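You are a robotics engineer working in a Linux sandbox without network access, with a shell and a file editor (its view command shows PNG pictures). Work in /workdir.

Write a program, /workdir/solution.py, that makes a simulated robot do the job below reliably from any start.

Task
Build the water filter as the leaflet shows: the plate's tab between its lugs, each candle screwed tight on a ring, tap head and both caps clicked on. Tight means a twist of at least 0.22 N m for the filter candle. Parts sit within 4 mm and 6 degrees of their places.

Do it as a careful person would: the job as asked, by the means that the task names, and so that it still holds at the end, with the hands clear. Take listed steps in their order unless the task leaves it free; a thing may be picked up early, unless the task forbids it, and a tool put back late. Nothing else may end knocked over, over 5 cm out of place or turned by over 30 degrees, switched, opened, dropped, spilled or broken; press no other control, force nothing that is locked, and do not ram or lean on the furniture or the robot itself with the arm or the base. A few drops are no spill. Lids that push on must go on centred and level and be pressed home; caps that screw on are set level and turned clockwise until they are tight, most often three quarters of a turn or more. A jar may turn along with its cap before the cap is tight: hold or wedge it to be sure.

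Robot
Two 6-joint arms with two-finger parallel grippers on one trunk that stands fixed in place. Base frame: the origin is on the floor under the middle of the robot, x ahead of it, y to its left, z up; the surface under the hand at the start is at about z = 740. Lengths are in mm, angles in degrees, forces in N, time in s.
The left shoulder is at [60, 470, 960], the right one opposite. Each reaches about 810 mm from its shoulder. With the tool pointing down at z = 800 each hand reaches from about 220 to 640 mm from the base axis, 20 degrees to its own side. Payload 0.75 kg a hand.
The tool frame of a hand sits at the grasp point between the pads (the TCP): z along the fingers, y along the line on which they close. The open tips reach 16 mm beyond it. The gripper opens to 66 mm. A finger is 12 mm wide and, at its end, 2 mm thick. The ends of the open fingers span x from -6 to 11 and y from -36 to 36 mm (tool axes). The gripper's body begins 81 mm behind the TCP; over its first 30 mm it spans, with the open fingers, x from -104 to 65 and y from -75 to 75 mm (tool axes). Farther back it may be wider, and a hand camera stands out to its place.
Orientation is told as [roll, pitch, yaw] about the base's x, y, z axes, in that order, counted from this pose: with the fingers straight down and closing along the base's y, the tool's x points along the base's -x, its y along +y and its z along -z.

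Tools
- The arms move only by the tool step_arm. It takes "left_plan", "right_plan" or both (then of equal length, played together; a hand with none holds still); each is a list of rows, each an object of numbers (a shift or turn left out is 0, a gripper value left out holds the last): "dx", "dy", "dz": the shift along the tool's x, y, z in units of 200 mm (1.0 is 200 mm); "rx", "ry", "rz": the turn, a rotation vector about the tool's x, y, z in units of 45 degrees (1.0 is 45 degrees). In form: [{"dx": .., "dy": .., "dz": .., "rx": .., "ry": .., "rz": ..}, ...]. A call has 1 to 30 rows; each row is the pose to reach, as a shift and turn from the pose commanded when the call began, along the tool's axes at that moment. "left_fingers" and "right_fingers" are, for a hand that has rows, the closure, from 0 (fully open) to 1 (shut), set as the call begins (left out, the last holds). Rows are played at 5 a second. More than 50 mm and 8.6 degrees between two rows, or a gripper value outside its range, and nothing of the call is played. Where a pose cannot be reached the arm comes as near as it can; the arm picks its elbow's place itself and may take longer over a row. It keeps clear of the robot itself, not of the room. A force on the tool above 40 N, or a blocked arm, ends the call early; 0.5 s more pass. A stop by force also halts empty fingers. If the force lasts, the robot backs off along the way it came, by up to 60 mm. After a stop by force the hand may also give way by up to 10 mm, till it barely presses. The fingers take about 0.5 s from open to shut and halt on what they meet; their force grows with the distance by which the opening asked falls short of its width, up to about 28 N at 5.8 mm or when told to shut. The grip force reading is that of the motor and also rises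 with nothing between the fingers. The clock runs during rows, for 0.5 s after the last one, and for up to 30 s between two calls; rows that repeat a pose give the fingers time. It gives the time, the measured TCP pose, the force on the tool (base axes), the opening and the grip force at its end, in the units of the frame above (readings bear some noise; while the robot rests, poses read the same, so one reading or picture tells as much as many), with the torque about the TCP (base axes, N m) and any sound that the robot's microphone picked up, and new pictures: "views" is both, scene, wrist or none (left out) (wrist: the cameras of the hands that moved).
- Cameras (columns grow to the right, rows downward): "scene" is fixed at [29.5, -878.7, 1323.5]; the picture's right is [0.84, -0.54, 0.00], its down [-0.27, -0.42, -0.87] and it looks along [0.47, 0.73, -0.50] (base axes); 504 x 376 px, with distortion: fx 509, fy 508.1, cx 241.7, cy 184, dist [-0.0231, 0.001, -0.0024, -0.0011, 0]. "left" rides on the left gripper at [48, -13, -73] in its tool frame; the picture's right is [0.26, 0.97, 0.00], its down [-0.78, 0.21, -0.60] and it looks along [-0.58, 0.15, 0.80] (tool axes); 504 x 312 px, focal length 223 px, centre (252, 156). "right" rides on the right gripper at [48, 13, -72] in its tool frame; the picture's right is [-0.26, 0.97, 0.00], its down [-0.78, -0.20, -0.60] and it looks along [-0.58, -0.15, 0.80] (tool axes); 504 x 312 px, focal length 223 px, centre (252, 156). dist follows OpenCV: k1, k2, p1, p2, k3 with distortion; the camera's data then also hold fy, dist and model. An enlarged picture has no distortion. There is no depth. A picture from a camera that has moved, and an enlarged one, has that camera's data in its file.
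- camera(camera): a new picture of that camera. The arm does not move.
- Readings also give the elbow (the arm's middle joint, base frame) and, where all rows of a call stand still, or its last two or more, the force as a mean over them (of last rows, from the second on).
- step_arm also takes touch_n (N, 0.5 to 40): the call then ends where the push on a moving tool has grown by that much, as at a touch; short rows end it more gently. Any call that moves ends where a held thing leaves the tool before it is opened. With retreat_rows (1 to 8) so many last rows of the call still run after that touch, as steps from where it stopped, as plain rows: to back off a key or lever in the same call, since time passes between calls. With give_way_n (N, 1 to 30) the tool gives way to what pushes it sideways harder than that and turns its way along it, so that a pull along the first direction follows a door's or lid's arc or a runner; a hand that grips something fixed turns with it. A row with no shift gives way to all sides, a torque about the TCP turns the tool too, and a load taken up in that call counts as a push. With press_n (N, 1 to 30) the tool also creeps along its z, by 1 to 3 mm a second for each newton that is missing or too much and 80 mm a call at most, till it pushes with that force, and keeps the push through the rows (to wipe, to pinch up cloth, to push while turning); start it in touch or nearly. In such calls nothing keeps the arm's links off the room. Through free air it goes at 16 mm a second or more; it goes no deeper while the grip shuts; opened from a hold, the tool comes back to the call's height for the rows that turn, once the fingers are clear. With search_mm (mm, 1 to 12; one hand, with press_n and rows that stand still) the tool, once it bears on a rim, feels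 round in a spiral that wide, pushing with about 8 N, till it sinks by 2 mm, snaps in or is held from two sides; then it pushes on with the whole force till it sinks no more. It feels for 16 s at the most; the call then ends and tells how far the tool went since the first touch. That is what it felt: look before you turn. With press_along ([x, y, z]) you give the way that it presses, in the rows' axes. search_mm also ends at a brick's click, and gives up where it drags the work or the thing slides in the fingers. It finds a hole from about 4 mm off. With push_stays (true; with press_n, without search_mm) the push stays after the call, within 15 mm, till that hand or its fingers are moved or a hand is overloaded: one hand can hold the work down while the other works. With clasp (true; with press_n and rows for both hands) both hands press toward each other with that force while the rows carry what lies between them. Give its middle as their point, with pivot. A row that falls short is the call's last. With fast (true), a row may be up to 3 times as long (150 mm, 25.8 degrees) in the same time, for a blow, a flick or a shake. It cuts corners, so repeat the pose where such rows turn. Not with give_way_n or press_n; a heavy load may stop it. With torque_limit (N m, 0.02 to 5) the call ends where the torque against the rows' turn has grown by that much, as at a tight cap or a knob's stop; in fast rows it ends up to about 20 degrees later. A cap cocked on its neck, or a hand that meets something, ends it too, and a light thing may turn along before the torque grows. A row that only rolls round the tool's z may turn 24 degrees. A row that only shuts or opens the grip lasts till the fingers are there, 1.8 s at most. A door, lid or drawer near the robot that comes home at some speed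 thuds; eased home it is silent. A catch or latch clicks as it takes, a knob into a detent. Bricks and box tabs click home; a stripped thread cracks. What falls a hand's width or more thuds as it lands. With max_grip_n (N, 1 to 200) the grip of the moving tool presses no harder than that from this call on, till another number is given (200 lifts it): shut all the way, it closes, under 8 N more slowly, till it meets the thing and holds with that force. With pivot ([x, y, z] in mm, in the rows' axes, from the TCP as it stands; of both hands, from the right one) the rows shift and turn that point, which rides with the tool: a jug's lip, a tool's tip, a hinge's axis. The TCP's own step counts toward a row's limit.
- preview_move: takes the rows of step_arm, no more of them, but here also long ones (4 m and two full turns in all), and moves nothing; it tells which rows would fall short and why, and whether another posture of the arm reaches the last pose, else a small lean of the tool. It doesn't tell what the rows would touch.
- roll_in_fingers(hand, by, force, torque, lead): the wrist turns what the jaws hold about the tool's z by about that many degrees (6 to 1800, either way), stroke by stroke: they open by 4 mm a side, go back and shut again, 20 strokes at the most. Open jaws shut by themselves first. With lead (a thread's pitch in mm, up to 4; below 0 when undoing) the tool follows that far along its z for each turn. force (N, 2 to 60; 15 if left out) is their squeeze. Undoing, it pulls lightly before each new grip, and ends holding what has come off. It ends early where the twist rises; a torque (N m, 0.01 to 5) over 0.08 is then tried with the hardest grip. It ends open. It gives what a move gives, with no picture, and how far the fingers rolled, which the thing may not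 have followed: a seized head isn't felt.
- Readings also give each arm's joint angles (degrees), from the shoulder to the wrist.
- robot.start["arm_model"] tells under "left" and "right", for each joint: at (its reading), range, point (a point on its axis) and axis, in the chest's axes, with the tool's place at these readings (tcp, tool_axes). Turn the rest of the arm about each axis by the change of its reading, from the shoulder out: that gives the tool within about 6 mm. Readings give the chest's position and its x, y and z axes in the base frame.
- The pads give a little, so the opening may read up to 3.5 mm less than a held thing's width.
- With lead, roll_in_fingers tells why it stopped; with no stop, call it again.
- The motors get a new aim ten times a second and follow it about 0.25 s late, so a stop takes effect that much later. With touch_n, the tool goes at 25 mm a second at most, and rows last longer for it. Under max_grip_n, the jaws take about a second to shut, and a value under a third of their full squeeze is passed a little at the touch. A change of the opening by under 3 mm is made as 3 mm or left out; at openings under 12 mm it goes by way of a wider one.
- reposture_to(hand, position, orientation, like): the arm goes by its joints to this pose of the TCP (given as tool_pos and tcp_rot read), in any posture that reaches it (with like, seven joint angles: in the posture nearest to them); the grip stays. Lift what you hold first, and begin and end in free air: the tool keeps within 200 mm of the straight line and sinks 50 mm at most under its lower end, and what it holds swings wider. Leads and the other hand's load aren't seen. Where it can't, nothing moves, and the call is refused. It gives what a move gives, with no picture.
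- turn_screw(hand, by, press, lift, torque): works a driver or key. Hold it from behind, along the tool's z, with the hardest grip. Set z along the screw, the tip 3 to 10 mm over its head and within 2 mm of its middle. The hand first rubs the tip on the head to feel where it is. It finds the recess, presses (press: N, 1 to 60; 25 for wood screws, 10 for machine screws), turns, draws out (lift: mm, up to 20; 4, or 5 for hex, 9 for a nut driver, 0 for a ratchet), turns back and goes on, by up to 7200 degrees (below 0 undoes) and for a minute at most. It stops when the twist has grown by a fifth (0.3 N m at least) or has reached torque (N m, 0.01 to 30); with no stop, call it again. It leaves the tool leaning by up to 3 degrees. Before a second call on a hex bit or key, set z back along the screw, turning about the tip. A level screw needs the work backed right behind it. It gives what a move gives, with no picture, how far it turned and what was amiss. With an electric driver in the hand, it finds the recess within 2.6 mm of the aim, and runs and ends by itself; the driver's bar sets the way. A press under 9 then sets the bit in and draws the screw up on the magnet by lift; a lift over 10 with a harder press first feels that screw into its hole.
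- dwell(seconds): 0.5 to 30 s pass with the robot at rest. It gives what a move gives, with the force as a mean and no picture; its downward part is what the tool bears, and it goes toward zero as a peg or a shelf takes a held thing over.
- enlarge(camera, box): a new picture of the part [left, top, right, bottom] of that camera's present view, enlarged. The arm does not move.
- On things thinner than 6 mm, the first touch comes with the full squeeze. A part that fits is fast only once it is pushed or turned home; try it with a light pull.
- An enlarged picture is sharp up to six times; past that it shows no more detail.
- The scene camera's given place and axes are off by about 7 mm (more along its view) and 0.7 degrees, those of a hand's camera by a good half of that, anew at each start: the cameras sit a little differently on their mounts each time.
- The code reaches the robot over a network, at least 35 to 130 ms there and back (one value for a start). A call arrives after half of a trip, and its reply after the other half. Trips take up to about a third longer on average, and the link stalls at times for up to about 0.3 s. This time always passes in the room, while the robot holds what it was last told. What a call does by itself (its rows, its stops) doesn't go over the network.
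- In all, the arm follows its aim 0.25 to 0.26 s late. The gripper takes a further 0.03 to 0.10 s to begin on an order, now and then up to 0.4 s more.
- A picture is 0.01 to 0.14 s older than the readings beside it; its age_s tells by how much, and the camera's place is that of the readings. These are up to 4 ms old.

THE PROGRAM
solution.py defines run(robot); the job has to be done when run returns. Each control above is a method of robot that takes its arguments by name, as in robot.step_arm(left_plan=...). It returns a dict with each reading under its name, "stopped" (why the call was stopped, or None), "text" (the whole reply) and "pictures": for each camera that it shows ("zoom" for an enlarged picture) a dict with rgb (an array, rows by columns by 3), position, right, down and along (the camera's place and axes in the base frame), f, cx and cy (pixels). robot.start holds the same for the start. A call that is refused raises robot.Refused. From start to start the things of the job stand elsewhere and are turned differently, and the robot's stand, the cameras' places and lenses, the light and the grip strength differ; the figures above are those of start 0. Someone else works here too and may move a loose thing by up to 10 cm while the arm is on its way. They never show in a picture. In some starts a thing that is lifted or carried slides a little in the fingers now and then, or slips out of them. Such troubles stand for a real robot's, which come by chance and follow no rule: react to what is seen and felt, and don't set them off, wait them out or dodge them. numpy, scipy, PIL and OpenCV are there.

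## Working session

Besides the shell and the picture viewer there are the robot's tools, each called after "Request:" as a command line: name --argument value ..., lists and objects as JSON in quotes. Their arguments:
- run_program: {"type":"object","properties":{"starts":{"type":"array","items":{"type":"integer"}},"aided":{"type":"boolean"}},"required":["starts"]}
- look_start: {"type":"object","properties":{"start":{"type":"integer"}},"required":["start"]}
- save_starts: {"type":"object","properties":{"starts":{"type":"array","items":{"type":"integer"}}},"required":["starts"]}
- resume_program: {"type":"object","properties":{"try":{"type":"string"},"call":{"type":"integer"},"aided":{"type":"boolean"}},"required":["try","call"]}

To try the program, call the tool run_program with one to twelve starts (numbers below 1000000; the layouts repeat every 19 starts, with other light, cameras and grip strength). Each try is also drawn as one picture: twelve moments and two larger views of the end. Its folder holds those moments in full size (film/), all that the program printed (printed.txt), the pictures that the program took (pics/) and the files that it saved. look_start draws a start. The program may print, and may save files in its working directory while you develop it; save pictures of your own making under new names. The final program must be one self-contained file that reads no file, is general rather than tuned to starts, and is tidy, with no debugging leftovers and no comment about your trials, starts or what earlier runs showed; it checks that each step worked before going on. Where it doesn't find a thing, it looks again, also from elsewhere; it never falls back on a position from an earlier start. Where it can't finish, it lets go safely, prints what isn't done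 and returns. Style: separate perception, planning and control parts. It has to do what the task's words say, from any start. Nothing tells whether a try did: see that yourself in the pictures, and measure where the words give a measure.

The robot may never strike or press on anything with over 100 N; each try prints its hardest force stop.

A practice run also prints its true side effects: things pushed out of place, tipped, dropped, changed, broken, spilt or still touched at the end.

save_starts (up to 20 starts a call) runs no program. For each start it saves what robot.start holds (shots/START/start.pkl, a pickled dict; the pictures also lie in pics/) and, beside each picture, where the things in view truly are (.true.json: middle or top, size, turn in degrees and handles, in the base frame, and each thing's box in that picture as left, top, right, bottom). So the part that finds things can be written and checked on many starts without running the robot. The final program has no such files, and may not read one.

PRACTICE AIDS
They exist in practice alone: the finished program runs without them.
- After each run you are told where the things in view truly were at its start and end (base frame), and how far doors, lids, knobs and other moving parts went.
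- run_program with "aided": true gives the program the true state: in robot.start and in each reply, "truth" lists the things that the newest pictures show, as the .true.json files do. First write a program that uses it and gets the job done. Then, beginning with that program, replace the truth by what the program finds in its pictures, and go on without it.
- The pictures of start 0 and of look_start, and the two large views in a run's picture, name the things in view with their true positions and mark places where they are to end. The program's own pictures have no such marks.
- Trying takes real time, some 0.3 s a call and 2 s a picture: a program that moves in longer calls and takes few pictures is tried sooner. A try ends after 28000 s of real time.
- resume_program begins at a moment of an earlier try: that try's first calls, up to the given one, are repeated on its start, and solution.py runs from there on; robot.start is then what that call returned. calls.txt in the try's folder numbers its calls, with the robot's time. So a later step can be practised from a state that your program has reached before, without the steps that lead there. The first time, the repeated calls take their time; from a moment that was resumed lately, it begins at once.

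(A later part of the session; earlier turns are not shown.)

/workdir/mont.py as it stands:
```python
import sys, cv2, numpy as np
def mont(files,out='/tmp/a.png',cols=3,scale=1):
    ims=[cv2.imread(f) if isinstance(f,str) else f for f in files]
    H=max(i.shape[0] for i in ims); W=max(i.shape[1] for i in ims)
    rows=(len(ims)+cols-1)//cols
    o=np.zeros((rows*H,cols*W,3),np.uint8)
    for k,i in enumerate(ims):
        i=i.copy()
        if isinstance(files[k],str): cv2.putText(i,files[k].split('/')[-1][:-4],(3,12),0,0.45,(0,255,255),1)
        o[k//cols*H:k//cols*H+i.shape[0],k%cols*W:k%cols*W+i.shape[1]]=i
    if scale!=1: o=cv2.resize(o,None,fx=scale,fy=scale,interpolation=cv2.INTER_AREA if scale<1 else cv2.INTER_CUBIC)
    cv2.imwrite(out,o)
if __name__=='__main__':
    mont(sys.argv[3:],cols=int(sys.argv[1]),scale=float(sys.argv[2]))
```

Request:
run_program --starts '[144,145,146,147,148,149,150,151,152,153,154,155]'

```text
start 144: the program ran to its end; ended at 2058 s after 1132 calls; force stops 0; side effects: none; picture: runs/071_start144/film.png
truly, at the start (base frame, mm): filter tank middle [487.0, 12.0, 848.0], turned -88.0 degrees; candle plate middle [521.0, 218.0, 780.0], turned -88.0 degrees; sealing ring middle [404.0, -106.0, 762.0], turned -88.0 degrees; sealing ring middle [406.0, -176.0, 762.0], turned -88.0 degrees; sealing ring middle [408.0, -246.0, 762.0], turned -88.0 degrees; filter barrel middle [568.0, -195.0, 819.0], turned -110.0 degrees; filter lid middle [366.0, 338.0, 766.0], turned -88.0 degrees; strainer cup middle [532.0, 415.0, 773.0], turned -57.0 degrees; filter candle middle [586.0, -356.0, 803.0], turned -88.0 degrees; filter candle middle [497.0, -345.0, 776.0], turned 0.0 degrees; filter candle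 middle [396.0, -361.0, 803.0], turned -88.0 degrees; dust cap middle [336.0, 193.0, 760.0], turned -88.0 degrees; tap head middle [343.0, 103.0, 766.0], turned -88.0 degrees; vent cap middle [335.0, -143.0, 761.0], turned -88.0 degrees; black work board middle [456.0, 11.0, 754.0], turned -88.0 degrees
truly, at the end (base frame, mm): filter tank middle [401.0, -564.0, 836.0], turned -165.0 degrees; candle plate middle [409.0, -594.0, 944.0], turned -165.0 degrees; filter barrel middle [411.0, -601.0, 1000.0], turned -168.0 degrees; filter lid middle [410.0, -601.0, 1074.0], turned 153.0 degrees; strainer cup middle [410.0, -601.0, 1082.0], turned 171.0 degrees; filter candle middle [444.0, -570.0, 989.0], turned 54.0 degrees; filter candle middle [423.0, -647.0, 989.0], turned 96.0 degrees; filter candle middle [367.0, -591.0, 989.0], turned -125.0 degrees; dust cap middle [410.0, -601.0, 1101.0], turned 140.0 degrees; tap head middle [377.0, -478.0, 868.0], turned 151.0 degrees
The filter is built.

start 145: the program ran to its end; ended at 2332 s after 1347 calls; force stops 0; side effects: none; picture: runs/071_start145/film.png
truly, at the start (base frame, mm): filter tank middle [536.0, -10.0, 848.0], turned -88.0 degrees; candle plate middle [570.0, 196.0, 780.0], turned -88.0 degrees; sealing ring middle [453.0, -127.0, 762.0], turned -88.0 degrees; sealing ring middle [454.0, -197.0, 762.0], turned -88.0 degrees; sealing ring middle [456.0, -267.0, 762.0], turned -88.0 degrees; filter barrel middle [574.0, -249.0, 819.0], turned 1.0 degrees; filter lid middle [401.0, 404.0, 766.0], turned 177.0 degrees; strainer cup middle [631.0, 361.0, 773.0], turned -143.0 degrees; filter candle middle [634.0, -377.0, 803.0], turned -88.0 degrees; filter candle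 middle [537.0, -397.0, 776.0], turned 149.0 degrees; filter candle middle [459.0, -382.0, 776.0], turned 85.0 degrees; dust cap middle [384.0, 171.0, 760.0], turned -88.0 degrees; tap head middle [392.0, 81.0, 766.0], turned -88.0 degrees; vent cap middle [397.0, -147.0, 761.0], turned 18.0 degrees; black work board middle [504.0, -11.0, 754.0], turned -88.0 degrees
truly, at the end (base frame, mm): filter tank middle [382.0, -595.0, 836.0], turned -161.0 degrees; candle plate middle [392.0, -624.0, 944.0], turned -161.0 degrees; filter barrel middle [393.0, -631.0, 1000.0], turned -5.0 degrees; filter lid middle [393.0, -631.0, 1074.0], turned 125.0 degrees; strainer cup middle [394.0, -630.0, 1082.0], turned 126.0 degrees; filter candle middle [409.0, -676.0, 989.0], turned 0.0 degrees; filter candle middle [349.0, -624.0, 989.0], turned -50.0 degrees; dust cap middle [394.0, -630.0, 1101.0], turned -180.0 degrees; tap head middle [353.0, -510.0, 868.0], turned 157.0 degrees; vent cap middle [394.0, -633.0, 971.0], turned -50.0 degrees
While fitting the candle: the right arm stopped: stopped in row 5 (right hand): the held thing left the tool; the commanded pose is now the measured one.
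While fitting the candle: no arm could take the candle where it was.
While fitting the candle: no arm could take the candle where it was.
While fitting the candle: no arm could take the candle where it was.
While fitting the candle: no arm could take the candle where it was.
While fitting the candle: no arm could take the candle where it was.
While fitting the candle: no arm could take the candle where it was.
The filter is built.

start 146: the program ran to its end; ended at 2179 s after 996 calls; force stops 0; side effects: none; picture: runs/071_start146/film.png
truly, at the start (base frame, mm): filter tank middle [468.0, -69.0, 848.0], turned -91.0 degrees; candle plate middle [511.0, 136.0, 780.0], turned -91.0 degrees; sealing ring middle [379.0, -182.0, 762.0], turned -91.0 degrees; sealing ring middle [378.0, -252.0, 762.0], turned -91.0 degrees; sealing ring middle [377.0, -322.0, 762.0], turned -91.0 degrees; filter barrel middle [531.0, -261.0, 819.0], turned -87.0 degrees; filter lid middle [363.0, 263.0, 766.0], turned -91.0 degrees; strainer cup middle [499.0, 323.0, 773.0], turned -55.0 degrees; filter candle middle [550.0, -440.0, 803.0], turned -91.0 degrees; filter candle middle [455.0, -438.0, 803.0], turned -91.0 degrees; filter candle middle [360.0, -437.0, 803.0], turned -91.0 degrees; dust cap middle [325.0, 119.0, 760.0], turned -91.0 degrees; tap head middle [328.0, 29.0, 766.0], turned -91.0 degrees; vent cap middle [289.0, -221.0, 761.0], turned 57.0 degrees; black work board middle [436.0, -68.0, 754.0], turned -91.0 degrees
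truly, at the end (base frame, mm): filter tank middle [468.0, -69.0, 848.0], turned -91.0 degrees; candle plate middle [511.0, 136.0, 780.0], turned -91.0 degrees; sealing ring middle [379.0, -182.0, 762.0], turned -91.0 degrees; sealing ring middle [379.0, -251.0, 767.0], turned -90.0 degrees; sealing ring middle [377.0, -322.0, 762.0], turned -91.0 degrees; filter barrel middle [438.0, -261.0, 833.0], turned -161.0 degrees; filter lid middle [363.0, 263.0, 766.0], turned -91.0 degrees; strainer cup middle [499.0, 323.0, 773.0], turned -55.0 degrees; filter candle middle [550.0, -440.0, 803.0], turned -91.0 degrees; filter candle middle [455.0, -438.0, 803.0], turned -91.0 degrees; filter candle middle [360.0, -437.0, 803.0], turned -91.0 degrees; dust cap middle [325.0, 119.0, 760.0], turned -91.0 degrees; tap head middle [328.0, 29.0, 766.0], turned -91.0 degrees; vent cap middle [289.0, -221.0, 761.0], turned 57.0 degrees
While placing the tank: the right arm stopped: stopped in row 6 (right hand): the held thing left the tool; the commanded pose is now the measured one.
While placing the tank: the barrel is not to be found.
While placing the tank: the barrel is not to be found.
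While placing the tank: the barrel is not to be found.
While placing the tank: the barrel is not to be found.
While placing the tank: the barrel is not to be found.
While placing the tank: the barrel is not to be found.
While placing the tank: the barrel is not to be found.
Not done: placing the tank, fitting the tap head, fitting the plate, fitting the vent cap, fitting the ring, fitting the ring, fitting the ring, fitting the candle, fitting the candle, fitting the candle, fitting the barrel, fitting the lid, fitting the strainer, fitting the dust cap.

start 147: the program ran to its end; ended at 1692 s after 944 calls; force stops 0; side effects: none; picture: runs/071_start147/film.png
truly, at the start (base frame, mm): filter tank middle [464.0, -23.0, 848.0], turned -89.0 degrees; candle plate middle [501.0, 182.0, 780.0], turned -89.0 degrees; sealing ring middle [378.0, -139.0, 762.0], turned -89.0 degrees; sealing ring middle [379.0, -209.0, 762.0], turned -89.0 degrees; sealing ring middle [380.0, -279.0, 762.0], turned -89.0 degrees; filter barrel middle [507.0, -258.0, 819.0], turned 0.0 degrees; filter lid middle [369.0, 413.0, 764.0], turned -70.0 degrees; strainer cup middle [585.0, 420.0, 767.0], turned -110.0 degrees; filter candle middle [556.0, -392.0, 803.0], turned -89.0 degrees; filter candle middle [461.0, -393.0, 803.0], turned -89.0 degrees; filter candle middle [366.0, -394.0, 803.0], turned -89.0 degrees; dust cap middle [316.0, 178.0, 760.0], turned 0.0 degrees; tap head middle [321.0, 71.0, 766.0], turned -89.0 degrees; vent cap middle [324.0, -186.0, 761.0], turned 75.0 degrees; black work board middle [432.0, -23.0, 754.0], turned -89.0 degrees
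truly, at the end (base frame, mm): filter tank middle [389.0, -590.0, 837.0], turned -162.0 degrees; candle plate middle [397.0, -618.0, 944.0], turned -163.0 degrees; sealing ring middle [431.0, -593.0, 935.0], turned -127.0 degrees; sealing ring middle [355.0, -615.0, 935.0], turned -144.0 degrees; filter barrel middle [254.0, -909.0, 807.0], turned -96.0 degrees; filter lid middle [369.0, 414.0, 764.0], turned -70.0 degrees; strainer cup middle [585.0, 420.0, 767.0], turned -110.0 degrees; filter candle middle [432.0, -593.0, 989.0], turned -140.0 degrees; filter candle middle [447.0, -733.0, 764.0], turned 121.0 degrees; filter candle middle [355.0, -616.0, 989.0], turned -139.0 degrees; dust cap middle [316.0, 178.0, 760.0], turned 0.0 degrees; tap head middle [361.0, -504.0, 868.0], turned 153.0 degrees; vent cap middle [400.0, -627.0, 971.0], turned 0.0 degrees
While fitting the candle: the right arm stopped: stopped in row 5 (right hand): the held thing left the tool; the commanded pose is now the measured one.
While fitting the candle: no arm could take the candle where it was.
While fitting the candle: no arm could take the candle where it was.
While fitting the candle: no arm could take the candle where it was.
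While fitting the candle: no arm could take the candle where it was.
While fitting the candle: no arm could take the candle where it was.
While fitting the candle: no arm could take the candle where it was.
While fitting the candle: no arm could take the candle where it was.
Not done: fitting the candle, fitting the barrel, fitting the lid, fitting the strainer, fitting the dust cap.

start 148: the program ran to its end; ended at 2013 s after 1200 calls; force stops 0; side effects: none; picture: runs/071_start148/film.png
truly, at the start (base frame, mm): filter tank middle [522.0, 98.0, 848.0], turned -87.0 degrees; candle plate middle [552.0, 305.0, 780.0], turned -87.0 degrees; sealing ring middle [441.0, -21.0, 762.0], turned -87.0 degrees; sealing ring middle [444.0, -91.0, 762.0], turned -87.0 degrees; sealing ring middle [447.0, -161.0, 762.0], turned -87.0 degrees; filter barrel middle [632.0, -133.0, 819.0], turned -91.0 degrees; filter lid middle [396.0, 423.0, 766.0], turned -87.0 degrees; strainer cup middle [600.0, 490.0, 773.0], turned 101.0 degrees; filter candle middle [627.0, -268.0, 803.0], turned -87.0 degrees; filter candle middle [532.0, -272.0, 803.0], turned -87.0 degrees; filter candle middle [437.0, -276.0, 803.0], turned -87.0 degrees; dust cap middle [384.0, 282.0, 760.0], turned 26.0 degrees; tap head middle [376.0, 187.0, 766.0], turned -87.0 degrees; vent cap middle [373.0, -59.0, 761.0], turned -87.0 degrees; black work board middle [491.0, 97.0, 754.0], turned -87.0 degrees
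truly, at the end (base frame, mm): filter tank middle [412.0, -484.0, 836.0], turned -149.0 degrees; candle plate middle [426.0, -508.0, 944.0], turned -150.0 degrees; filter barrel middle [430.0, -516.0, 1000.0], turned 156.0 degrees; filter lid middle [429.0, -515.0, 1074.0], turned 174.0 degrees; strainer cup middle [428.0, -516.0, 1082.0], turned 4.0 degrees; filter candle middle [454.0, -556.0, 989.0], turned -154.0 degrees; filter candle middle [454.0, -476.0, 989.0], turned -66.0 degrees; filter candle middle [385.0, -516.0, 989.0], turned -125.0 degrees; dust cap middle [428.0, -516.0, 1101.0], turned -45.0 degrees; tap head middle [365.0, -407.0, 868.0], turned 154.0 degrees; vent cap middle [431.0, -516.0, 971.0], turned -147.0 degrees
The filter is built.

start 149: the program ran to its end; ended at 2389 s after 1368 calls; force stops 0; side effects: none; picture: runs/071_start149/film.png
truly, at the start (base frame, mm): filter tank middle [537.0, 83.0, 848.0], turned -92.0 degrees; candle plate middle [583.0, 287.0, 780.0], turned -92.0 degrees; sealing ring middle [447.0, -29.0, 762.0], turned -92.0 degrees; sealing ring middle [445.0, -99.0, 762.0], turned -92.0 degrees; sealing ring middle [442.0, -169.0, 762.0], turned -92.0 degrees; filter barrel middle [579.0, -133.0, 819.0], turned -92.0 degrees; filter lid middle [437.0, 417.0, 766.0], turned -92.0 degrees; strainer cup middle [632.0, 492.0, 773.0], turned -171.0 degrees; filter candle middle [613.0, -290.0, 803.0], turned -92.0 degrees; filter candle middle [504.0, -265.0, 776.0], turned 40.0 degrees; filter candle middle [424.0, -283.0, 803.0], turned -92.0 degrees; dust cap middle [382.0, 271.0, 760.0], turned -101.0 degrees; tap head middle [399.0, 183.0, 766.0], turned -92.0 degrees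; vent cap middle [388.0, -45.0, 761.0], turned 134.0 degrees; black work board middle [506.0, 84.0, 754.0], turned -92.0 degrees
truly, at the end (base frame, mm): filter tank middle [409.0, -488.0, 836.0], turned -152.0 degrees; candle plate middle [422.0, -513.0, 944.0], turned -153.0 degrees; filter barrel middle [426.0, -521.0, 1000.0], turned -138.0 degrees; filter lid middle [425.0, -521.0, 1074.0], turned 159.0 degrees; strainer cup middle [425.0, -521.0, 1082.0], turned 69.0 degrees; filter candle middle [448.0, -562.0, 989.0], turned -160.0 degrees; filter candle middle [380.0, -519.0, 989.0], turned 76.0 degrees; filter candle middle [451.0, -483.0, 989.0], turned -134.0 degrees; dust cap middle [425.0, -521.0, 1101.0], turned 139.0 degrees; tap head middle [367.0, -408.0, 869.0], turned 161.0 degrees; vent cap middle [426.0, -521.0, 971.0], turned 68.0 degrees
While fitting the ring: the ring does not show in its place.
While fitting the barrel: the right arm stopped: stopped in row 6 (right hand): the held thing left the tool; the commanded pose is now the measured one.
While fitting the barrel: the barrel is not where it was.
The filter is built.

start 150: the program ran to its end; ended at 2067 s after 1190 calls; force stops 0; side effects: none; picture: runs/071_start150/film.png
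truly, at the start (base frame, mm): filter tank middle [475.0, 38.0, 848.0], turned -88.0 degrees; candle plate middle [506.0, 245.0, 780.0], turned -88.0 degrees; sealing ring middle [394.0, -80.0, 762.0], turned -88.0 degrees; sealing ring middle [396.0, -150.0, 762.0], turned -88.0 degrees; sealing ring middle [399.0, -220.0, 762.0], turned -88.0 degrees; filter barrel middle [584.0, -168.0, 819.0], turned -21.0 degrees; filter lid middle [350.0, 363.0, 766.0], turned -88.0 degrees; strainer cup middle [591.0, 457.0, 773.0], turned 74.0 degrees; filter candle middle [579.0, -327.0, 803.0], turned -88.0 degrees; filter candle middle [481.0, -351.0, 776.0], turned -21.0 degrees; filter candle middle [389.0, -335.0, 803.0], turned -88.0 degrees; dust cap middle [321.0, 217.0, 760.0], turned -88.0 degrees; tap head middle [330.0, 127.0, 766.0], turned -88.0 degrees; vent cap middle [325.0, -118.0, 761.0], turned -88.0 degrees; black work board middle [444.0, 37.0, 754.0], turned -88.0 degrees
truly, at the end (base frame, mm): filter tank middle [398.0, -546.0, 836.0], turned -161.0 degrees; candle plate middle [406.0, -573.0, 944.0], turned -161.0 degrees; filter barrel middle [410.0, -581.0, 1000.0], turned 38.0 degrees; filter lid middle [409.0, -582.0, 1074.0], turned 146.0 degrees; strainer cup middle [410.0, -582.0, 1082.0], turned -68.0 degrees; filter candle middle [439.0, -547.0, 989.0], turned -92.0 degrees; filter candle middle [424.0, -625.0, 989.0], turned 65.0 degrees; filter candle middle [364.0, -573.0, 989.0], turned -135.0 degrees; dust cap middle [410.0, -582.0, 1101.0], turned 146.0 degrees; tap head middle [368.0, -462.0, 868.0], turned 156.0 degrees; vent cap middle [409.0, -582.0, 971.0], turned -159.0 degrees
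While placing the tank: the right arm stopped: stopped in row 5 (right hand): the held thing left the tool; the commanded pose is now the measured one.
The filter is built.

start 151: the program ran to its end; ended at 2017 s after 1162 calls; force stops 0; side effects: none; picture: runs/071_start151/film.png
truly, at the start (base frame, mm): filter tank middle [531.0, 52.0, 848.0], turned -93.0 degrees; candle plate middle [580.0, 255.0, 780.0], turned -93.0 degrees; sealing ring middle [439.0, -58.0, 762.0], turned -93.0 degrees; sealing ring middle [435.0, -128.0, 762.0], turned -93.0 degrees; sealing ring middle [432.0, -198.0, 762.0], turned -93.0 degrees; filter barrel middle [569.0, -165.0, 819.0], turned -93.0 degrees; filter lid middle [435.0, 387.0, 766.0], turned -93.0 degrees; strainer cup middle [584.0, 451.0, 773.0], turned 51.0 degrees; filter candle middle [620.0, -322.0, 776.0], turned -74.0 degrees; filter candle middle [530.0, -301.0, 776.0], turned 38.0 degrees; filter candle middle [411.0, -312.0, 803.0], turned -93.0 degrees; dust cap middle [393.0, 244.0, 760.0], turned -93.0 degrees; tap head middle [394.0, 154.0, 766.0], turned -93.0 degrees; vent cap middle [367.0, -90.0, 761.0], turned -93.0 degrees; black work board middle [499.0, 54.0, 754.0], turned -93.0 degrees
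truly, at the end (base frame, mm): filter tank middle [392.0, -536.0, 836.0], turned -158.0 degrees; candle plate middle [404.0, -565.0, 944.0], turned -157.0 degrees; filter barrel middle [407.0, -572.0, 1000.0], turned -12.0 degrees; filter lid middle [407.0, -572.0, 1074.0], turned 153.0 degrees; strainer cup middle [407.0, -571.0, 1082.0], turned -83.0 degrees; filter candle middle [362.0, -567.0, 989.0], turned 137.0 degrees; filter candle middle [426.0, -615.0, 989.0], turned 99.0 degrees; filter candle middle [435.0, -536.0, 989.0], turned -137.0 degrees; dust cap middle [407.0, -571.0, 1101.0], turned 161.0 degrees; tap head middle [358.0, -453.0, 868.0], turned 157.0 degrees; vent cap middle [408.0, -573.0, 971.0], turned 163.0 degrees
The filter is built.

start 152: the program ran to its end; ended at 2067 s after 1172 calls; force stops 0; side effects: none; picture: runs/071_start152/film.png
truly, at the start (base frame, mm): filter tank middle [483.0, -94.0, 848.0], turned -88.0 degrees; candle plate middle [514.0, 113.0, 780.0], turned -88.0 degrees; sealing ring middle [401.0, -212.0, 762.0], turned -88.0 degrees; sealing ring middle [403.0, -282.0, 762.0], turned -88.0 degrees; sealing ring middle [406.0, -352.0, 762.0], turned -88.0 degrees; filter barrel middle [571.0, -299.0, 819.0], turned -92.0 degrees; filter lid middle [359.0, 232.0, 766.0], turned -88.0 degrees; strainer cup middle [581.0, 346.0, 768.0], turned 53.0 degrees; filter candle middle [589.0, -439.0, 776.0], turned 11.0 degrees; filter candle middle [505.0, -441.0, 776.0], turned -34.0 degrees; filter candle middle [400.0, -433.0, 776.0], turned 108.0 degrees; dust cap middle [320.0, 97.0, 760.0], turned -13.0 degrees; tap head middle [338.0, -4.0, 766.0], turned -88.0 degrees;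 vent cap middle [351.0, -246.0, 761.0], turned -16.0 degrees; black work board middle [451.0, -95.0, 754.0], turned -88.0 degrees
truly, at the end (base frame, mm): filter tank middle [374.0, -659.0, 836.0], turned -56.0 degrees; candle plate middle [398.0, -643.0, 944.0], turned -57.0 degrees; filter barrel middle [405.0, -637.0, 1000.0], turned -66.0 degrees; filter lid middle [405.0, -636.0, 1074.0], turned 76.0 degrees; strainer cup middle [404.0, -635.0, 1082.0], turned -140.0 degrees; filter candle middle [408.0, -684.0, 989.0], turned 147.0 degrees; filter candle middle [444.0, -613.0, 989.0], turned 99.0 degrees; filter candle middle [365.0, -617.0, 989.0], turned -113.0 degrees; dust cap middle [404.0, -635.0, 1101.0], turned -104.0 degrees; tap head middle [300.0, -708.0, 868.0], turned -129.0 degrees
The filter is built.

start 153: the program ran to its end; ended at 2076 s after 1208 calls; force stops 0; side effects: none; picture: runs/071_start153/film.png
truly, at the start (base frame, mm): filter tank middle [515.0, -38.0, 848.0], turned -89.0 degrees; candle plate middle [551.0, 168.0, 780.0], turned -89.0 degrees; sealing ring middle [430.0, -154.0, 762.0], turned -89.0 degrees; sealing ring middle [431.0, -224.0, 762.0], turned -89.0 degrees; sealing ring middle [432.0, -294.0, 762.0], turned -89.0 degrees; filter barrel middle [567.0, -252.0, 819.0], turned -89.0 degrees; filter lid middle [398.0, 290.0, 766.0], turned -89.0 degrees; strainer cup middle [608.0, 327.0, 773.0], turned 147.0 degrees; filter candle middle [609.0, -406.0, 803.0], turned -89.0 degrees; filter candle middle [530.0, -389.0, 776.0], turned 82.0 degrees; filter candle middle [424.0, -402.0, 776.0], turned 118.0 degrees; dust cap middle [361.0, 155.0, 760.0], turned -99.0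 degrees; tap head middle [372.0, 55.0, 766.0], turned -89.0 degrees; vent cap middle [361.0, -190.0, 761.0], turned -89.0 degrees; black work board middle [483.0, -38.0, 754.0], turned -89.0 degrees
truly, at the end (base frame, mm): filter tank middle [370.0, -623.0, 837.0], turned -161.0 degrees; candle plate middle [378.0, -650.0, 944.0], turned -161.0 degrees; filter barrel middle [382.0, -659.0, 1000.0], turned -153.0 degrees; filter lid middle [381.0, -659.0, 1074.0], turned 91.0 degrees; strainer cup middle [381.0, -660.0, 1082.0], turned 43.0 degrees; filter candle middle [411.0, -624.0, 989.0], turned -32.0 degrees; filter candle middle [397.0, -702.0, 989.0], turned 30.0 degrees; filter candle middle [336.0, -650.0, 989.0], turned -80.0 degrees; dust cap middle [381.0, -660.0, 1101.0], turned -173.0 degrees; tap head middle [341.0, -539.0, 868.0], turned 155.0 degrees; vent cap middle [381.0, -659.0, 971.0], turned -159.0 degrees
The filter is built.

start 154: the program ran to its end; ended at 2270 s after 1252 calls; force stops 0; side effects: none; picture: runs/071_start154/film.png
truly, at the start (base frame, mm): filter tank middle [585.0, 96.0, 848.0], turned -89.0 degrees; candle plate middle [620.0, 302.0, 780.0], turned -89.0 degrees; sealing ring middle [502.0, -21.0, 762.0], turned -89.0 degrees; sealing ring middle [503.0, -91.0, 762.0], turned -89.0 degrees; sealing ring middle [505.0, -161.0, 762.0], turned -89.0 degrees; filter barrel middle [678.0, -117.0, 819.0], turned 40.0 degrees; filter lid middle [475.0, 521.0, 765.0], turned 71.0 degrees; strainer cup middle [659.0, 490.0, 773.0], turned -22.0 degrees; filter candle middle [699.0, -288.0, 776.0], turned -162.0 degrees; filter candle middle [587.0, -274.0, 803.0], turned -89.0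 degrees; filter candle middle [493.0, -277.0, 803.0], turned -89.0 degrees; dust cap middle [435.0, 277.0, 760.0], turned -89.0 degrees; tap head middle [442.0, 187.0, 766.0], turned -89.0 degrees; vent cap middle [459.0, -68.0, 761.0], turned 30.0 degrees; black work board middle [554.0, 95.0, 754.0], turned -89.0 degrees
truly, at the end (base frame, mm): filter tank middle [451.0, -484.0, 836.0], turned 159.0 degrees; candle plate middle [441.0, -510.0, 944.0], turned 158.0 degrees; filter barrel middle [436.0, -519.0, 1000.0], turned 16.0 degrees; filter lid middle [436.0, -519.0, 1074.0], turned -135.0 degrees; strainer cup middle [435.0, -519.0, 1082.0], turned -139.0 degrees; filter candle middle [420.0, -561.0, 989.0], turned -131.0 degrees; filter candle middle [483.0, -512.0, 989.0], turned -135.0 degrees; filter candle middle [409.0, -483.0, 989.0], turned -133.0 degrees; dust cap middle [435.0, -519.0, 1101.0], turned -158.0 degrees; tap head middle [484.0, -400.0, 868.0], turned 102.0 degrees
While placing the tank: the candle is not where it was.
The filter is built.

start 155: the program ran to its end; ended at 2014 s after 1135 calls; force stops 0; side effects: none; picture: runs/071_start155/film.png
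truly, at the start (base frame, mm): filter tank middle [468.0, 66.0, 848.0], turned -92.0 degrees; candle plate middle [514.0, 270.0, 780.0], turned -92.0 degrees; sealing ring middle [378.0, -46.0, 762.0], turned -92.0 degrees; sealing ring middle [376.0, -116.0, 762.0], turned -92.0 degrees; sealing ring middle [374.0, -186.0, 762.0], turned -92.0 degrees; filter barrel middle [571.0, -178.0, 819.0], turned -5.0 degrees; filter lid middle [343.0, 486.0, 765.0], turned 175.0 degrees; strainer cup middle [558.0, 459.0, 773.0], turned 24.0 degrees; filter candle middle [546.0, -306.0, 803.0], turned -92.0 degrees; filter candle middle [451.0, -303.0, 803.0], turned -92.0 degrees; filter candle middle [371.0, -322.0, 776.0], turned -115.0 degrees; dust cap middle [327.0, 255.0, 760.0], turned -92.0 degrees; tap head middle [329.0, 165.0, 766.0], turned -92.0 degrees; vent cap middle [307.0, -79.0, 761.0], turned -92.0 degrees; black work board middle [437.0, 67.0, 754.0], turned -92.0 degrees
truly, at the end (base frame, mm): filter tank middle [412.0, -511.0, 836.0], turned -150.0 degrees; candle plate middle [428.0, -538.0, 944.0], turned -150.0 degrees; filter barrel middle [432.0, -545.0, 1000.0], turned 99.0 degrees; filter lid middle [431.0, -543.0, 1074.0], turned -59.0 degrees; strainer cup middle [432.0, -544.0, 1082.0], turned -78.0 degrees; filter candle middle [455.0, -585.0, 989.0], turned -159.0 degrees; filter candle middle [386.0, -546.0, 989.0], turned -127.0 degrees; filter candle middle [455.0, -506.0, 989.0], turned 67.0 degrees; dust cap middle [432.0, -544.0, 1101.0], turned 167.0 degrees; tap head middle [368.0, -433.0, 868.0], turned 162.0 degrees; vent cap middle [432.0, -545.0, 971.0], turned -168.0 degrees
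While fitting the strainer: the strainer is not where it was.
The filter is built.
```

```bash
cd /workdir; python3 mont.py 2 1.0 runs/071_start146/film/11_*.png runs/071_start147/film/11_*.png runs/071_start145/film/07_*.png runs/071_start145/film/08_*.png; cat src2/find.py
```

```text
from parts import *

# =============================================================================
# Perception: telling a part by its edges and colours, and searching pictures for it
# =============================================================================

PLAIN = 0.13  # the mean of an edge map where there is nothing in particular
TILTED = (8.0, 22.0)  # about how far a wide and a narrow part lean when they hang over the board's edge
TILE = 90.0  # over this width a shape keeps its outline well enough


def likeness(colours, name):
    """How well each colour goes with a name, from 0 to 1, under any of the usual lights."""
    red, green, blue = colours.T
    light, cool, warm = colours.mean(1), (blue - red) / (blue + red + 20.0), (red - green) / (red + green + 20.0)
    if name == "blue":
        return ramp(cool, 0.08, 0.18)
    if name == "red":
        return ramp(warm, 0.12, 0.2)
    if name == "white":
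        return ramp(light, 70.0, 115.0) * ramp(np.abs(cool), 0.28, 0.17)
    if name == "beige":
        in_shadow = ramp(light, 60.0, 90.0) * ramp(cool, -0.04, -0.08) * ramp(warm, -0.03, -0.005)
        return np.maximum(ramp(light, 110.0, 160.0), in_shadow) * ramp(np.abs(cool), 0.28, 0.17)
    if name == "grey":
        return ramp(light, 55.0, 90.0) * ramp(np.abs(cool), 0.17, 0.1)
    return ramp(np.abs(cool), 0.4, 0.22)


def colour_match(shape, T, view):
    """How well the view has the shape's colours where its faces would show."""
    outline = view.project(apply(T, shape.hull))
    low, high = np.maximum(outline.min(0), 0.0), np.minimum(outline.max(0), [view.width, view.height])
    pixels = np.stack(np.meshgrid(*np.linspace(low, high, 26).T), -1).reshape(-1, 2)
    eye, rays = apply(inverse(T), view.eye), view.rays(pixels) @ T[:3, :3]
    depths, faces = shape.cast(eye, rays)
    shown = (faces >= 0) & view.shows(pixels)
    shown[shown] = view.sees(apply(T, eye + rays[shown] * depths[shown, None]))
    colours, names = view.colours(pixels), np.where(shown, shape.face_colours[faces], "")
    named = [(name, names == name) for name in set(names) - {""}]
    matches = [(likeness(colours[where], name).mean(), min(where.sum(), 30)) for name, where in named]
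    if shape.clear or not matches:
        return 1.0
    return float(np.average([match for match, _ in matches], weights=[count for _, count in matches]))


def best_fit(shape, guesses, view, slack, spread, pivot=None, reach=0.0):
    """The best fit within some slack (mm) of any of the guesses; its score counts edges and colours.

    reach (mm) is how far single edges may still be off when the shape as a whole has been slid into place.
    """
    keep = 3 if len(guesses) < 4 else 1
    pixels = float(np.clip(reach * view.f / view.depth(apply(guesses[0], shape.centre)), 6.0, 20.0))
    fits = [fit_shape(shape, T, view, spread, pixels, guess, pivot)
            for guess in guesses
            for T in slide_search(shape, guess, view, slack, keep) + [guess] * (keep > 1 or slack < 5.0)]
    for fit in fits:
        fit.score *= min(1.0, 0.2 + colour_match(shape, fit.pose, view))
    return max(fits, key=lambda fit: fit.gain)


def tab_score(T, view):
    """How well the view shows the plate's tab at this pose, which alone tells one third of a turn from the next."""
    view = copy.copy(view)
    view.blockers = view.blockers + [(SHAPES["plate"], T)]
    edges = Edges(TAB, T, view, count=300)
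    return edge_equations(edges, T, place_of(T), 2.0)[2] / max(edges.total, 1) * colour_match(TAB, T, view)


def find_board(views, near):
    """The pose of the dark rectangle that stands out best in a map of the table round a point."""
    step, band = 2.0, 5
    xs, ys = np.arange(-450.0, 450.0, step), np.arange(-720.0, 720.0, step)
    points = np.stack(np.meshgrid(near[0] + xs, near[1] + ys, [BOARD_TOP], indexing="ij"), -1)[:, :, 0]
    dark, weight = np.zeros(points.shape[:2]), np.full(points.shape[:2], 1e-6)
    for view in views:
        pixels = view.project(points)
        colours = view.colours(pixels)
        steep = view.shows(pixels) * (view.depth(points) > 30.0) * np.maximum(unit(view.eye - points)[..., 2], 0.0) ** 4
        dark += steep * ramp(colours.max(-1) + 1.5 * np.ptp(colours, axis=-1), 230.0, 150.0)
        weight += steep
    dark = np.where(weight > 1e-4, dark / weight, 0.4).astype(np.float32)
    sizes = [(int(BOARD_HALF[1]) + 1 + grow, int(BOARD_HALF[0]) + 1 + grow) for grow in (-2 * band, 0, 2 * band)]
    best = -np.inf, None
    for yaw in np.arange(-20.0, 20.0, 0.25):
        middle = len(ys) / 2, len(xs) / 2
        square = cv2.warpAffine(dark, cv2.getRotationMatrix2D(middle, -yaw, 1.0), dark.shape[::-1])
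        inner, whole, outer = (cv2.boxFilter(square, -1, size, normalize=False, borderType=cv2.BORDER_CONSTANT)
                               for size in sizes)
        _, score, _, (column, row) = cv2.minMaxLoc(2.0 * whole - inner - outer + 0.05 * whole)
        T = pose([*near[:2], BOARD_TOP], rot_z(yaw)) @ pose([xs[row], ys[column], 0.0])
        best = max(best, (score, T), key=lambda found: found[0])
    return best[1]


@functools.lru_cache(maxsize=4000)
def outline_from(shape, direction):
    return shape.edges(shape.centre + unit(direction) * max(350.0, 3.0 * shape.size), shape.size / 6.0)


class Evidence:
    """A view with its edge maps at several scales."""

    def __init__(self, view):
        self.view, self.maps = view, {}

    def worth(self, points):
        """How well the view shows some points."""
        depths = self.view.depth(points)
        return float((self.view.shows(self.view.project(points)) * (depths > 60.0) / np.maximum(depths, 300.0)).mean())

    def votes(self, shape, T, offsets, step):
        """For the shape at pose T, shifted by each offset: how much more response its edges have than a plain top."""
        view = self.view
        points, tangents = outline_from(shape, tuple(np.round(7.0 * unit(apply(inverse(T), view.eye) - shape.centre))))
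        points, tangents = apply(T, points), tangents @ T[:3, :3].T
        along_edge = view.project(points + 0.05 * tangents) - view.project(points)
        scale = 2.0 ** np.clip(np.round(np.log2(1.4 * norm(place_of(T) - view.eye) / (step * view.f))), -4, 0)
        if scale not in self.maps:
            self.maps[scale] = direction_maps(view, scale)
        maps = self.maps[scale]
        bins = np.round(np.arctan2(along_edge[:, 0], -along_edge[:, 1]) / np.pi * len(maps)).astype(int) % len(maps)
        pixels = view.project(points + offsets[:, None])
        shown = view.shows(pixels)
        u, v = (np.where(shown[..., None], pixels, 0.0) * scale).astype(int).transpose(2, 0, 1)
        return ((maps[bins, v, u] - PLAIN) * shown).sum(1)


def turns_of(T, step):
    return [T @ pose(R=rot_z(angle)) for angle in np.arange(0.0, 360.0, step)]


def leaning(shape, lean, step):
    return [rest_pose(shape, np.zeros(3), lean, yaw) for yaw in np.arange(0.0, 360.0, step if lean < 180.0 else 360.0)]


class Sweep:
    """Views of the table, in which parts are looked for one after the other."""

    def __init__(self, views, ground):
        self.evidence, self.ground = [Evidence(view) for view in views], ground

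    def explain(self, shape, T):
        """Takes a known thing out of the search."""
        for e in [] if shape.clear else self.evidence:
            e.view.hide(apply(T, shape.hull), 2.0)

    def explain_edges(self, things):
        """Takes only the edges of some things out of the search, as a part may lie on them or close by."""
        for e in self.evidence:
            e.view.blockers = things
            for shape, T in things:
                e.view.hide_edges(shape, T, 1.5)

    def explain_lines(self, lines):
        for e, (a, b) in itertools.product(self.evidence, lines):
            for piece in np.array_split(np.linspace(a, b, 120), 12):
                e.view.hide(piece, 3.0)

    def _best_views(self, points, count):
        worths = [e.worth(points) for e in self.evidence]
        return [self.evidence[k] for k in np.argsort(worths)[::-1][:count] if worths[k] > 0.0]

    def candidates(self, shape, rests, middle, half, count=1, step=None, views=5, level=None):
        """The best poses, each after its score, for a shape in one of its rests within a rectangle on the table."""
        step = step or float(np.clip(shape.size / 10.0, 2.5, 8.0))
        xs, ys = (np.arange(m - h, m + h, step) for m, h in zip(middle, half))
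        spots = np.stack(np.meshgrid(xs, ys, [0.0]), -1)[:, :, 0]
        spots[..., 2] = self.ground(spots) if level is None else level
        scores, side = np.zeros((len(rests),) + spots.shape[:2]), int(TILE / step)
        for row in range(0, spots.shape[0], side):
            for column in range(0, spots.shape[1], side):
                tile = spots[row:row + side, column:column + side]
                centre = tile.mean((0, 1))
                offsets = tile.reshape(-1, 3) - centre
                for e in self._best_views(centre + (shape.hull[::7] + offsets[::29, None]).reshape(-1, 3), views):
                    votes = [e.votes(shape, shifted(rest, centre), offsets, step) for rest in rests]
                    scores[:, row:row + side, column:column + side] += np.reshape(votes, (-1,) + tile.shape[:2])
        best, found = scores.max(0), []
        for _ in range(count):
            row, column = np.unravel_index(best.argmax(), best.shape)
            rest = rests[scores[:, row, column].argmax()]
            found.append((float(best[row, column]), shifted(rest, spots[row, column])))
            best[np.linalg.norm(spots - spots[row, column], axis=2) < 0.6 * shape.size + 6.0] = -np.inf
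        return found

    def tumbles(self, kind, shape, middle, half, count):
        """The likeliest poses of a part that has fallen and may lean on anything."""
        step = max(550.0 / shape.size, 8.0)
        leans = np.arange(step, 50.0 if kind in DECKS else 91.0, step)
        rests = [T for lean in leans for T in leaning(shape, lean, step / bearing(lean)[1])]
        for score, T in self.candidates(shape, rests, middle, half, count, max(shape.size / 10.0, 4.0), 4):
            if kind in KEYED:
                spot = apply(T, shape.centre) * [1.0, 1.0, 0.0]
                T = self.candidates(shape, turns_of(shifted(T, -spot), 8.0), spot, (10.0, 10.0), level=0.0)[0][1]
            if score > 0.0:
                yield [T]

    def proposals(self, kind, shape, middle, half, count, thorough):
        """For each of the likeliest places of a part, the poses that it may have there."""
        upright = [pose()] + ([pose(UP * HOLDERS[kind][1])] if kind in HOLDERS and HOLDERS[kind][1] else [])
        leans = OTHER_RESTS.get(kind, ())
        rests = turns_of(pose(), 90.0) if kind in KEYED else list(upright)
        if leans and (thorough or kind == "candle"):
            rests += leaning(shape, leans[0], 20.0 if shape.size > 40.0 else 40.0)
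        for _, T in self.candidates(shape, rests, middle, half, count):
            spot, near = apply(T, shape.centre), (0.3 * min(shape.size, 60.0) + 8.0,) * 2
            groups = [(turns_of(pose(), 8.0) if kind in KEYED else upright, None)]
            groups += [(leaning(shape, lean, 400.0 / shape.size), None) for lean in leans if thorough or lean < 180.0]
            levels = self.ground(spot + circle(shape.size))
            if kind not in KEYED and np.ptp(levels) > 1.0:
                groups.append((leaning(shape, TILTED[0] if shape.size > 60.0 else TILTED[1], 30.0), levels.min()))
            found = [self.candidates(shape, rests, spot, near, level=level)[0] for rests, level in groups]
            best = max(score for score, _ in found)
            if best > 0.0:
                yield [T for score, T in sorted(found, key=lambda f: -f[0]) if score > 0.7 * best]
```

View /workdir/runs/071_start146/film.png

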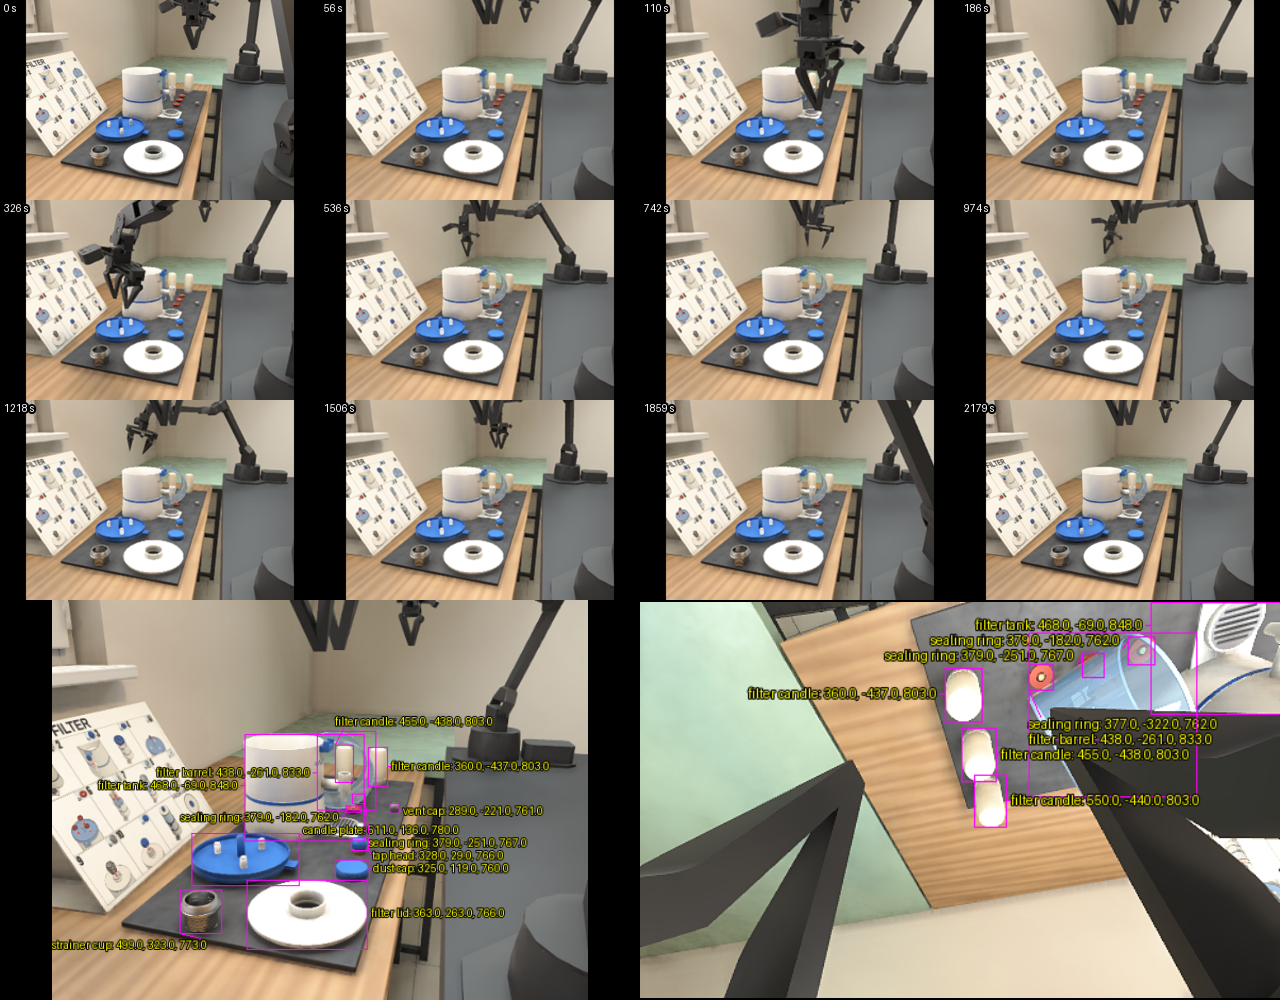

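View /workdir/runs/071_start147/film.png

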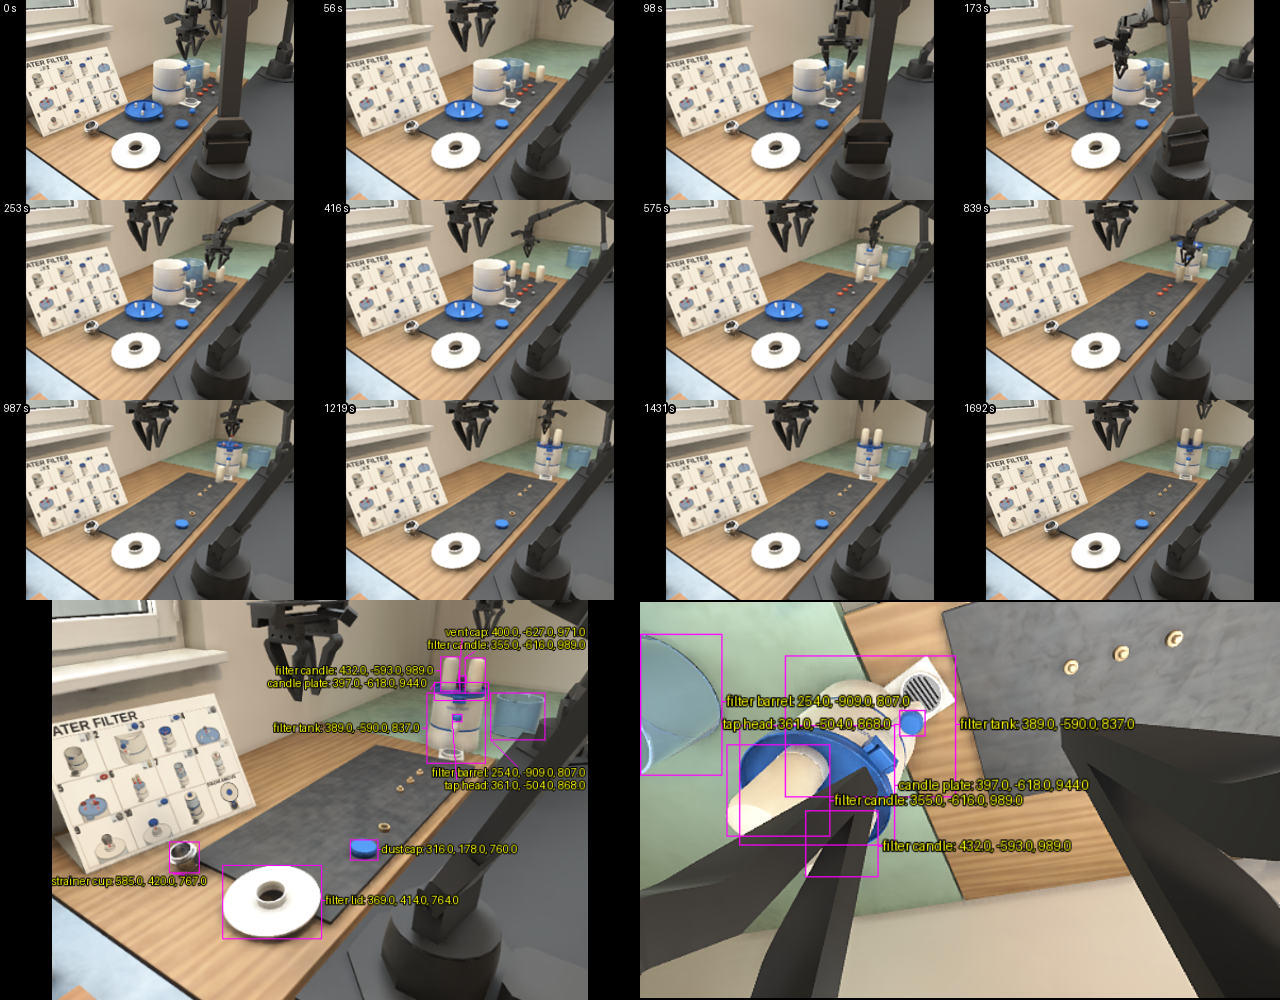

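```bash
cd /workdir && sed -n 130,200p src2/devlog.py; cat ed.py; sed -n 1,104p src2/watch.py
```

```text
                harness.dump(job,f'ck{k:02d}_{robot.n}.pkl'); print('== step',k,steps[k][0] if k<len(steps) else '','call',robot.n,'t',time.process_time()//1)
                if k==3 and 'truth' in robot.start and not resume: compare(job,robot.start['truth'])
                if k in (6,10,13,17): offsets(job)
                if k>=last: break
                if k==len(steps) or not job.persist(*steps[k]): job.withdraw(); print('END',k); break
        except Exception: traceback.print_exc(file=f)
    print(''.join(l for l in open('log.txt') if l.startswith(('While','END')) or 'Error' in l)[:900])
def stress(p,seed,kinds=None):
    """Development only: lets go of some parts just after they are lifted."""
    rng=np.random.default_rng(seed); tried=set(); old=Arm.glide
    def glide(self,T,step=25.,**o):
        lift=self.held is not None and step==8.0 and T[2,3]-self.tool[2,3]>40 and sys._getframe(1).f_code.co_name=='pick'
        old(self,T,step,**o)
        if lift and id(self.held) not in tried:
            tried.add(id(self.held))
            if (kinds is None or self.held.kind in kinds) and rng.random()<p:
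                print('While DROP',self.held.kind,self.grasp.family,self.robot.n)
                self.open(self.grasp.opening); self.robot.dwell(seconds=1.0); self.shut()
                for t in self.robot.camera(camera=self.side).get('truth',[]):
                    if NAMES.get(t['name'])==self.held.kind: print('   dropped truth',t['centre'],t['tilt'])
    Arm.glide=glide
def sub(f,a,b):
    f='/workdir/src2/'+f; s=open(f).read(); assert s.count(a)==1,(f,a,s.count(a)); open(f,'w').write(s.replace(a,b))
def stub(resume=None,last=99):
    open('/workdir/solution.py','w').write(f"import sys; sys.path[:0]=['/workdir/src2','/workdir']\nimport devlog\ndef run(robot): devlog.runner(robot,{resume!r},{last})\n")
from haul import *
from find import *

# =============================================================================
# Perception: measuring the parts with the hands' cameras
# =============================================================================

GOOD_FIT = 0.36
UNCALIBRATED = vec(30.0, 30.0, 30.0, 5.0, 5.0, 8.0)
IN_HAND_SPREAD = vec(3.0, 0.8, 3.0, 2.0, 5.0, 2.5)


class Watcher:
    """Keeps the room's poses and the arms' calibration true to the pictures."""

    def __init__(self, room, arms):
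        self.room, self.calibration = room, Calibration(arms)

    def _prepared(self, view, arm, part):
        """The view, told what may hide the part; through a clear part the lines of other things show, too."""
        view.blockers = self.room.things([part, arm.held])
        if arm.held not in (None, part):
            view.blockers.append((arm.held.shape, view.pose @ inverse(arm.mount) @ arm.in_hand))
        for shape, T in view.blockers if part.shape.clear else ():
            view.hide_edges(shape, T, 2.0)
        return view

    def view_of(self, arm, part, T, margin):
        return self._prepared(arm.photograph(apply(T, part.shape.hull), margin), arm, part)

    def share_seen(self, arm, part, tool):
        """The share of a part's edges that the camera would show at this tool pose."""
        edges = Edges(part.shape, part.pose, self._prepared(arm.placed(arm.lens, tool), arm, part))
        return len(edges.points) / max(edges.total, 1)

    def _is_other(self, arm, part, fit):
        """Whether a fit has found another part of the same kind."""
        twins = [other for other in self.room.of_kind(part.kind) if other not in (part, arm.held) and not other.lost]
        return any(norm(other.centre - apply(fit.pose, part.shape.centre)) < 20.0 for other in twins)

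    def sight_tank(self, arm, guesses, slack):
        """The fit of the tank and of its turn in the view of an arm that may not be calibrated yet, or None."""
        tank = self.room.the("tank")
        view = self.view_of(arm, tank, guesses[0], slack + 10.0)
        fit = best_fit(tank.shape, guesses, view, slack, UNCALIBRATED)
        if len(guesses) > 1:
            fit = best_fit(tank.shape, turns_of(fit.pose, 12.0), view, 4.0, UNCALIBRATED)
        return fit if fit.score > GOOD_FIT + 0.06 else None

    def identify(self, arm, part, guesses):
        """Tells whether the part has about one of these poses, and if so takes that for its pose."""
        view = self.view_of(arm, part, guesses[0], 30.0)
        aslant = [T for T in guesses if 15.0 < angle_between(axis_of(T), UP) < 120.0]
        guesses = guesses + [turned(T, rot_z(angle), apply(T, part.shape.centre))
                             for T in aslant for angle in range(30, 360, 30)]
        if part.kind in KEYED:
            guesses = turns_of(guesses[0], 120.0)
        fits = [best_fit(part.shape, [T], view, 16.0, vec(15, 15, 5, 6, 6, 8), reach=4.0) for T in guesses]
        if part.kind == "plate":
            fit = max(fits, key=lambda fit: tab_score(fit.pose, view))
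            fit.score *= tab_score(fit.pose, view) > CHANCE
        else:
            fit = max(fits, key=lambda fit: fit.gain * (1.2 if angle_between(axis_of(fit.pose), UP) < 10.0 else 1.0))
        if fit.score < GOOD_FIT + 0.04 or fit.share < 0.3 or self._is_other(arm, part, fit):
            return False
        part.expect(fit.pose, LOOSE)
        self.calibration.add(arm, part.stay, fit)
        return True

    def measure(self, arm, part, slack=8.0, steady=3.0):
        """Looks for a part within some slack of its pose. Where it has moved more than steady, a new stay begins."""
        view = self.view_of(arm, part, part.pose, slack + 4.0)
        spread = np.r_[slack, slack, part.stay.spread[2:5] + [0.8, 0.4, 0.4], 5.0]
        fit = best_fit(part.shape, [part.pose], view, slack, spread, reach=part.stay.spread[3] / 3.0)
        may_have_turned = part.kind in KEYED and slack > 15.0
        if may_have_turned:
            turns = [part.pose @ pose(R=rot_z(side * turn)) for turn in (7.0, 14.0, 21.0, 28.0) for side in (-1, 1)]
            other = best_fit(part.shape, turns, view, slack, spread, reach=part.stay.spread[3] / 3.0)
            fit = other if other.score > fit.score + 0.02 and other.gain > fit.gain + 3.0 else fit
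        shift = norm(apply(fit.pose, part.shape.centre) - part.centre)
        as_just_seen = bool(part.stay.sightings) and shift < 2.0
        if fit.score < GOOD_FIT - 0.08 * as_just_seen or self._is_other(arm, part, fit):
            return False
        if may_have_turned and part.kind == "plate":
            here, *elsewhere = [tab_score(T, view) for T in turns_of(fit.pose, 120.0)]
            if max(elsewhere) > max(GOOD_FIT, 2.0 * here):
                return False
        turn = abs(wrap(yaw_of(fit.pose) - yaw_of(part.pose))) if part.kind in KEYED else 0.0
        if shift > steady or turn > 2.5:
            part.renew(fit.pose)
        self.calibration.add(arm, part.stay, fit)
        return True

    def missing_neighbours(self, arm, point):
        """The tall parts near a point that the camera should show where they are believed to be, but does not."""
        picture, missing = arm.photograph(), []
        for part in self.room.parts:
            if part is not arm.held and not part.lost and not part.seat and part.shape.size > 50.0 \
                    and norm((part.centre - point)[:2]) < 200.0 + part.shape.size:
                view = self._prepared(arm.placed(picture, arm.tool), arm, part)
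                edges = Edges(part.shape, part.pose, view)
                if len(edges.points) > 0.6 * edges.total and \
                        best_fit(part.shape, [part.pose], view, 10.0, STANDING).score < GOOD_FIT - 0.06:
                    missing.append(part)
```

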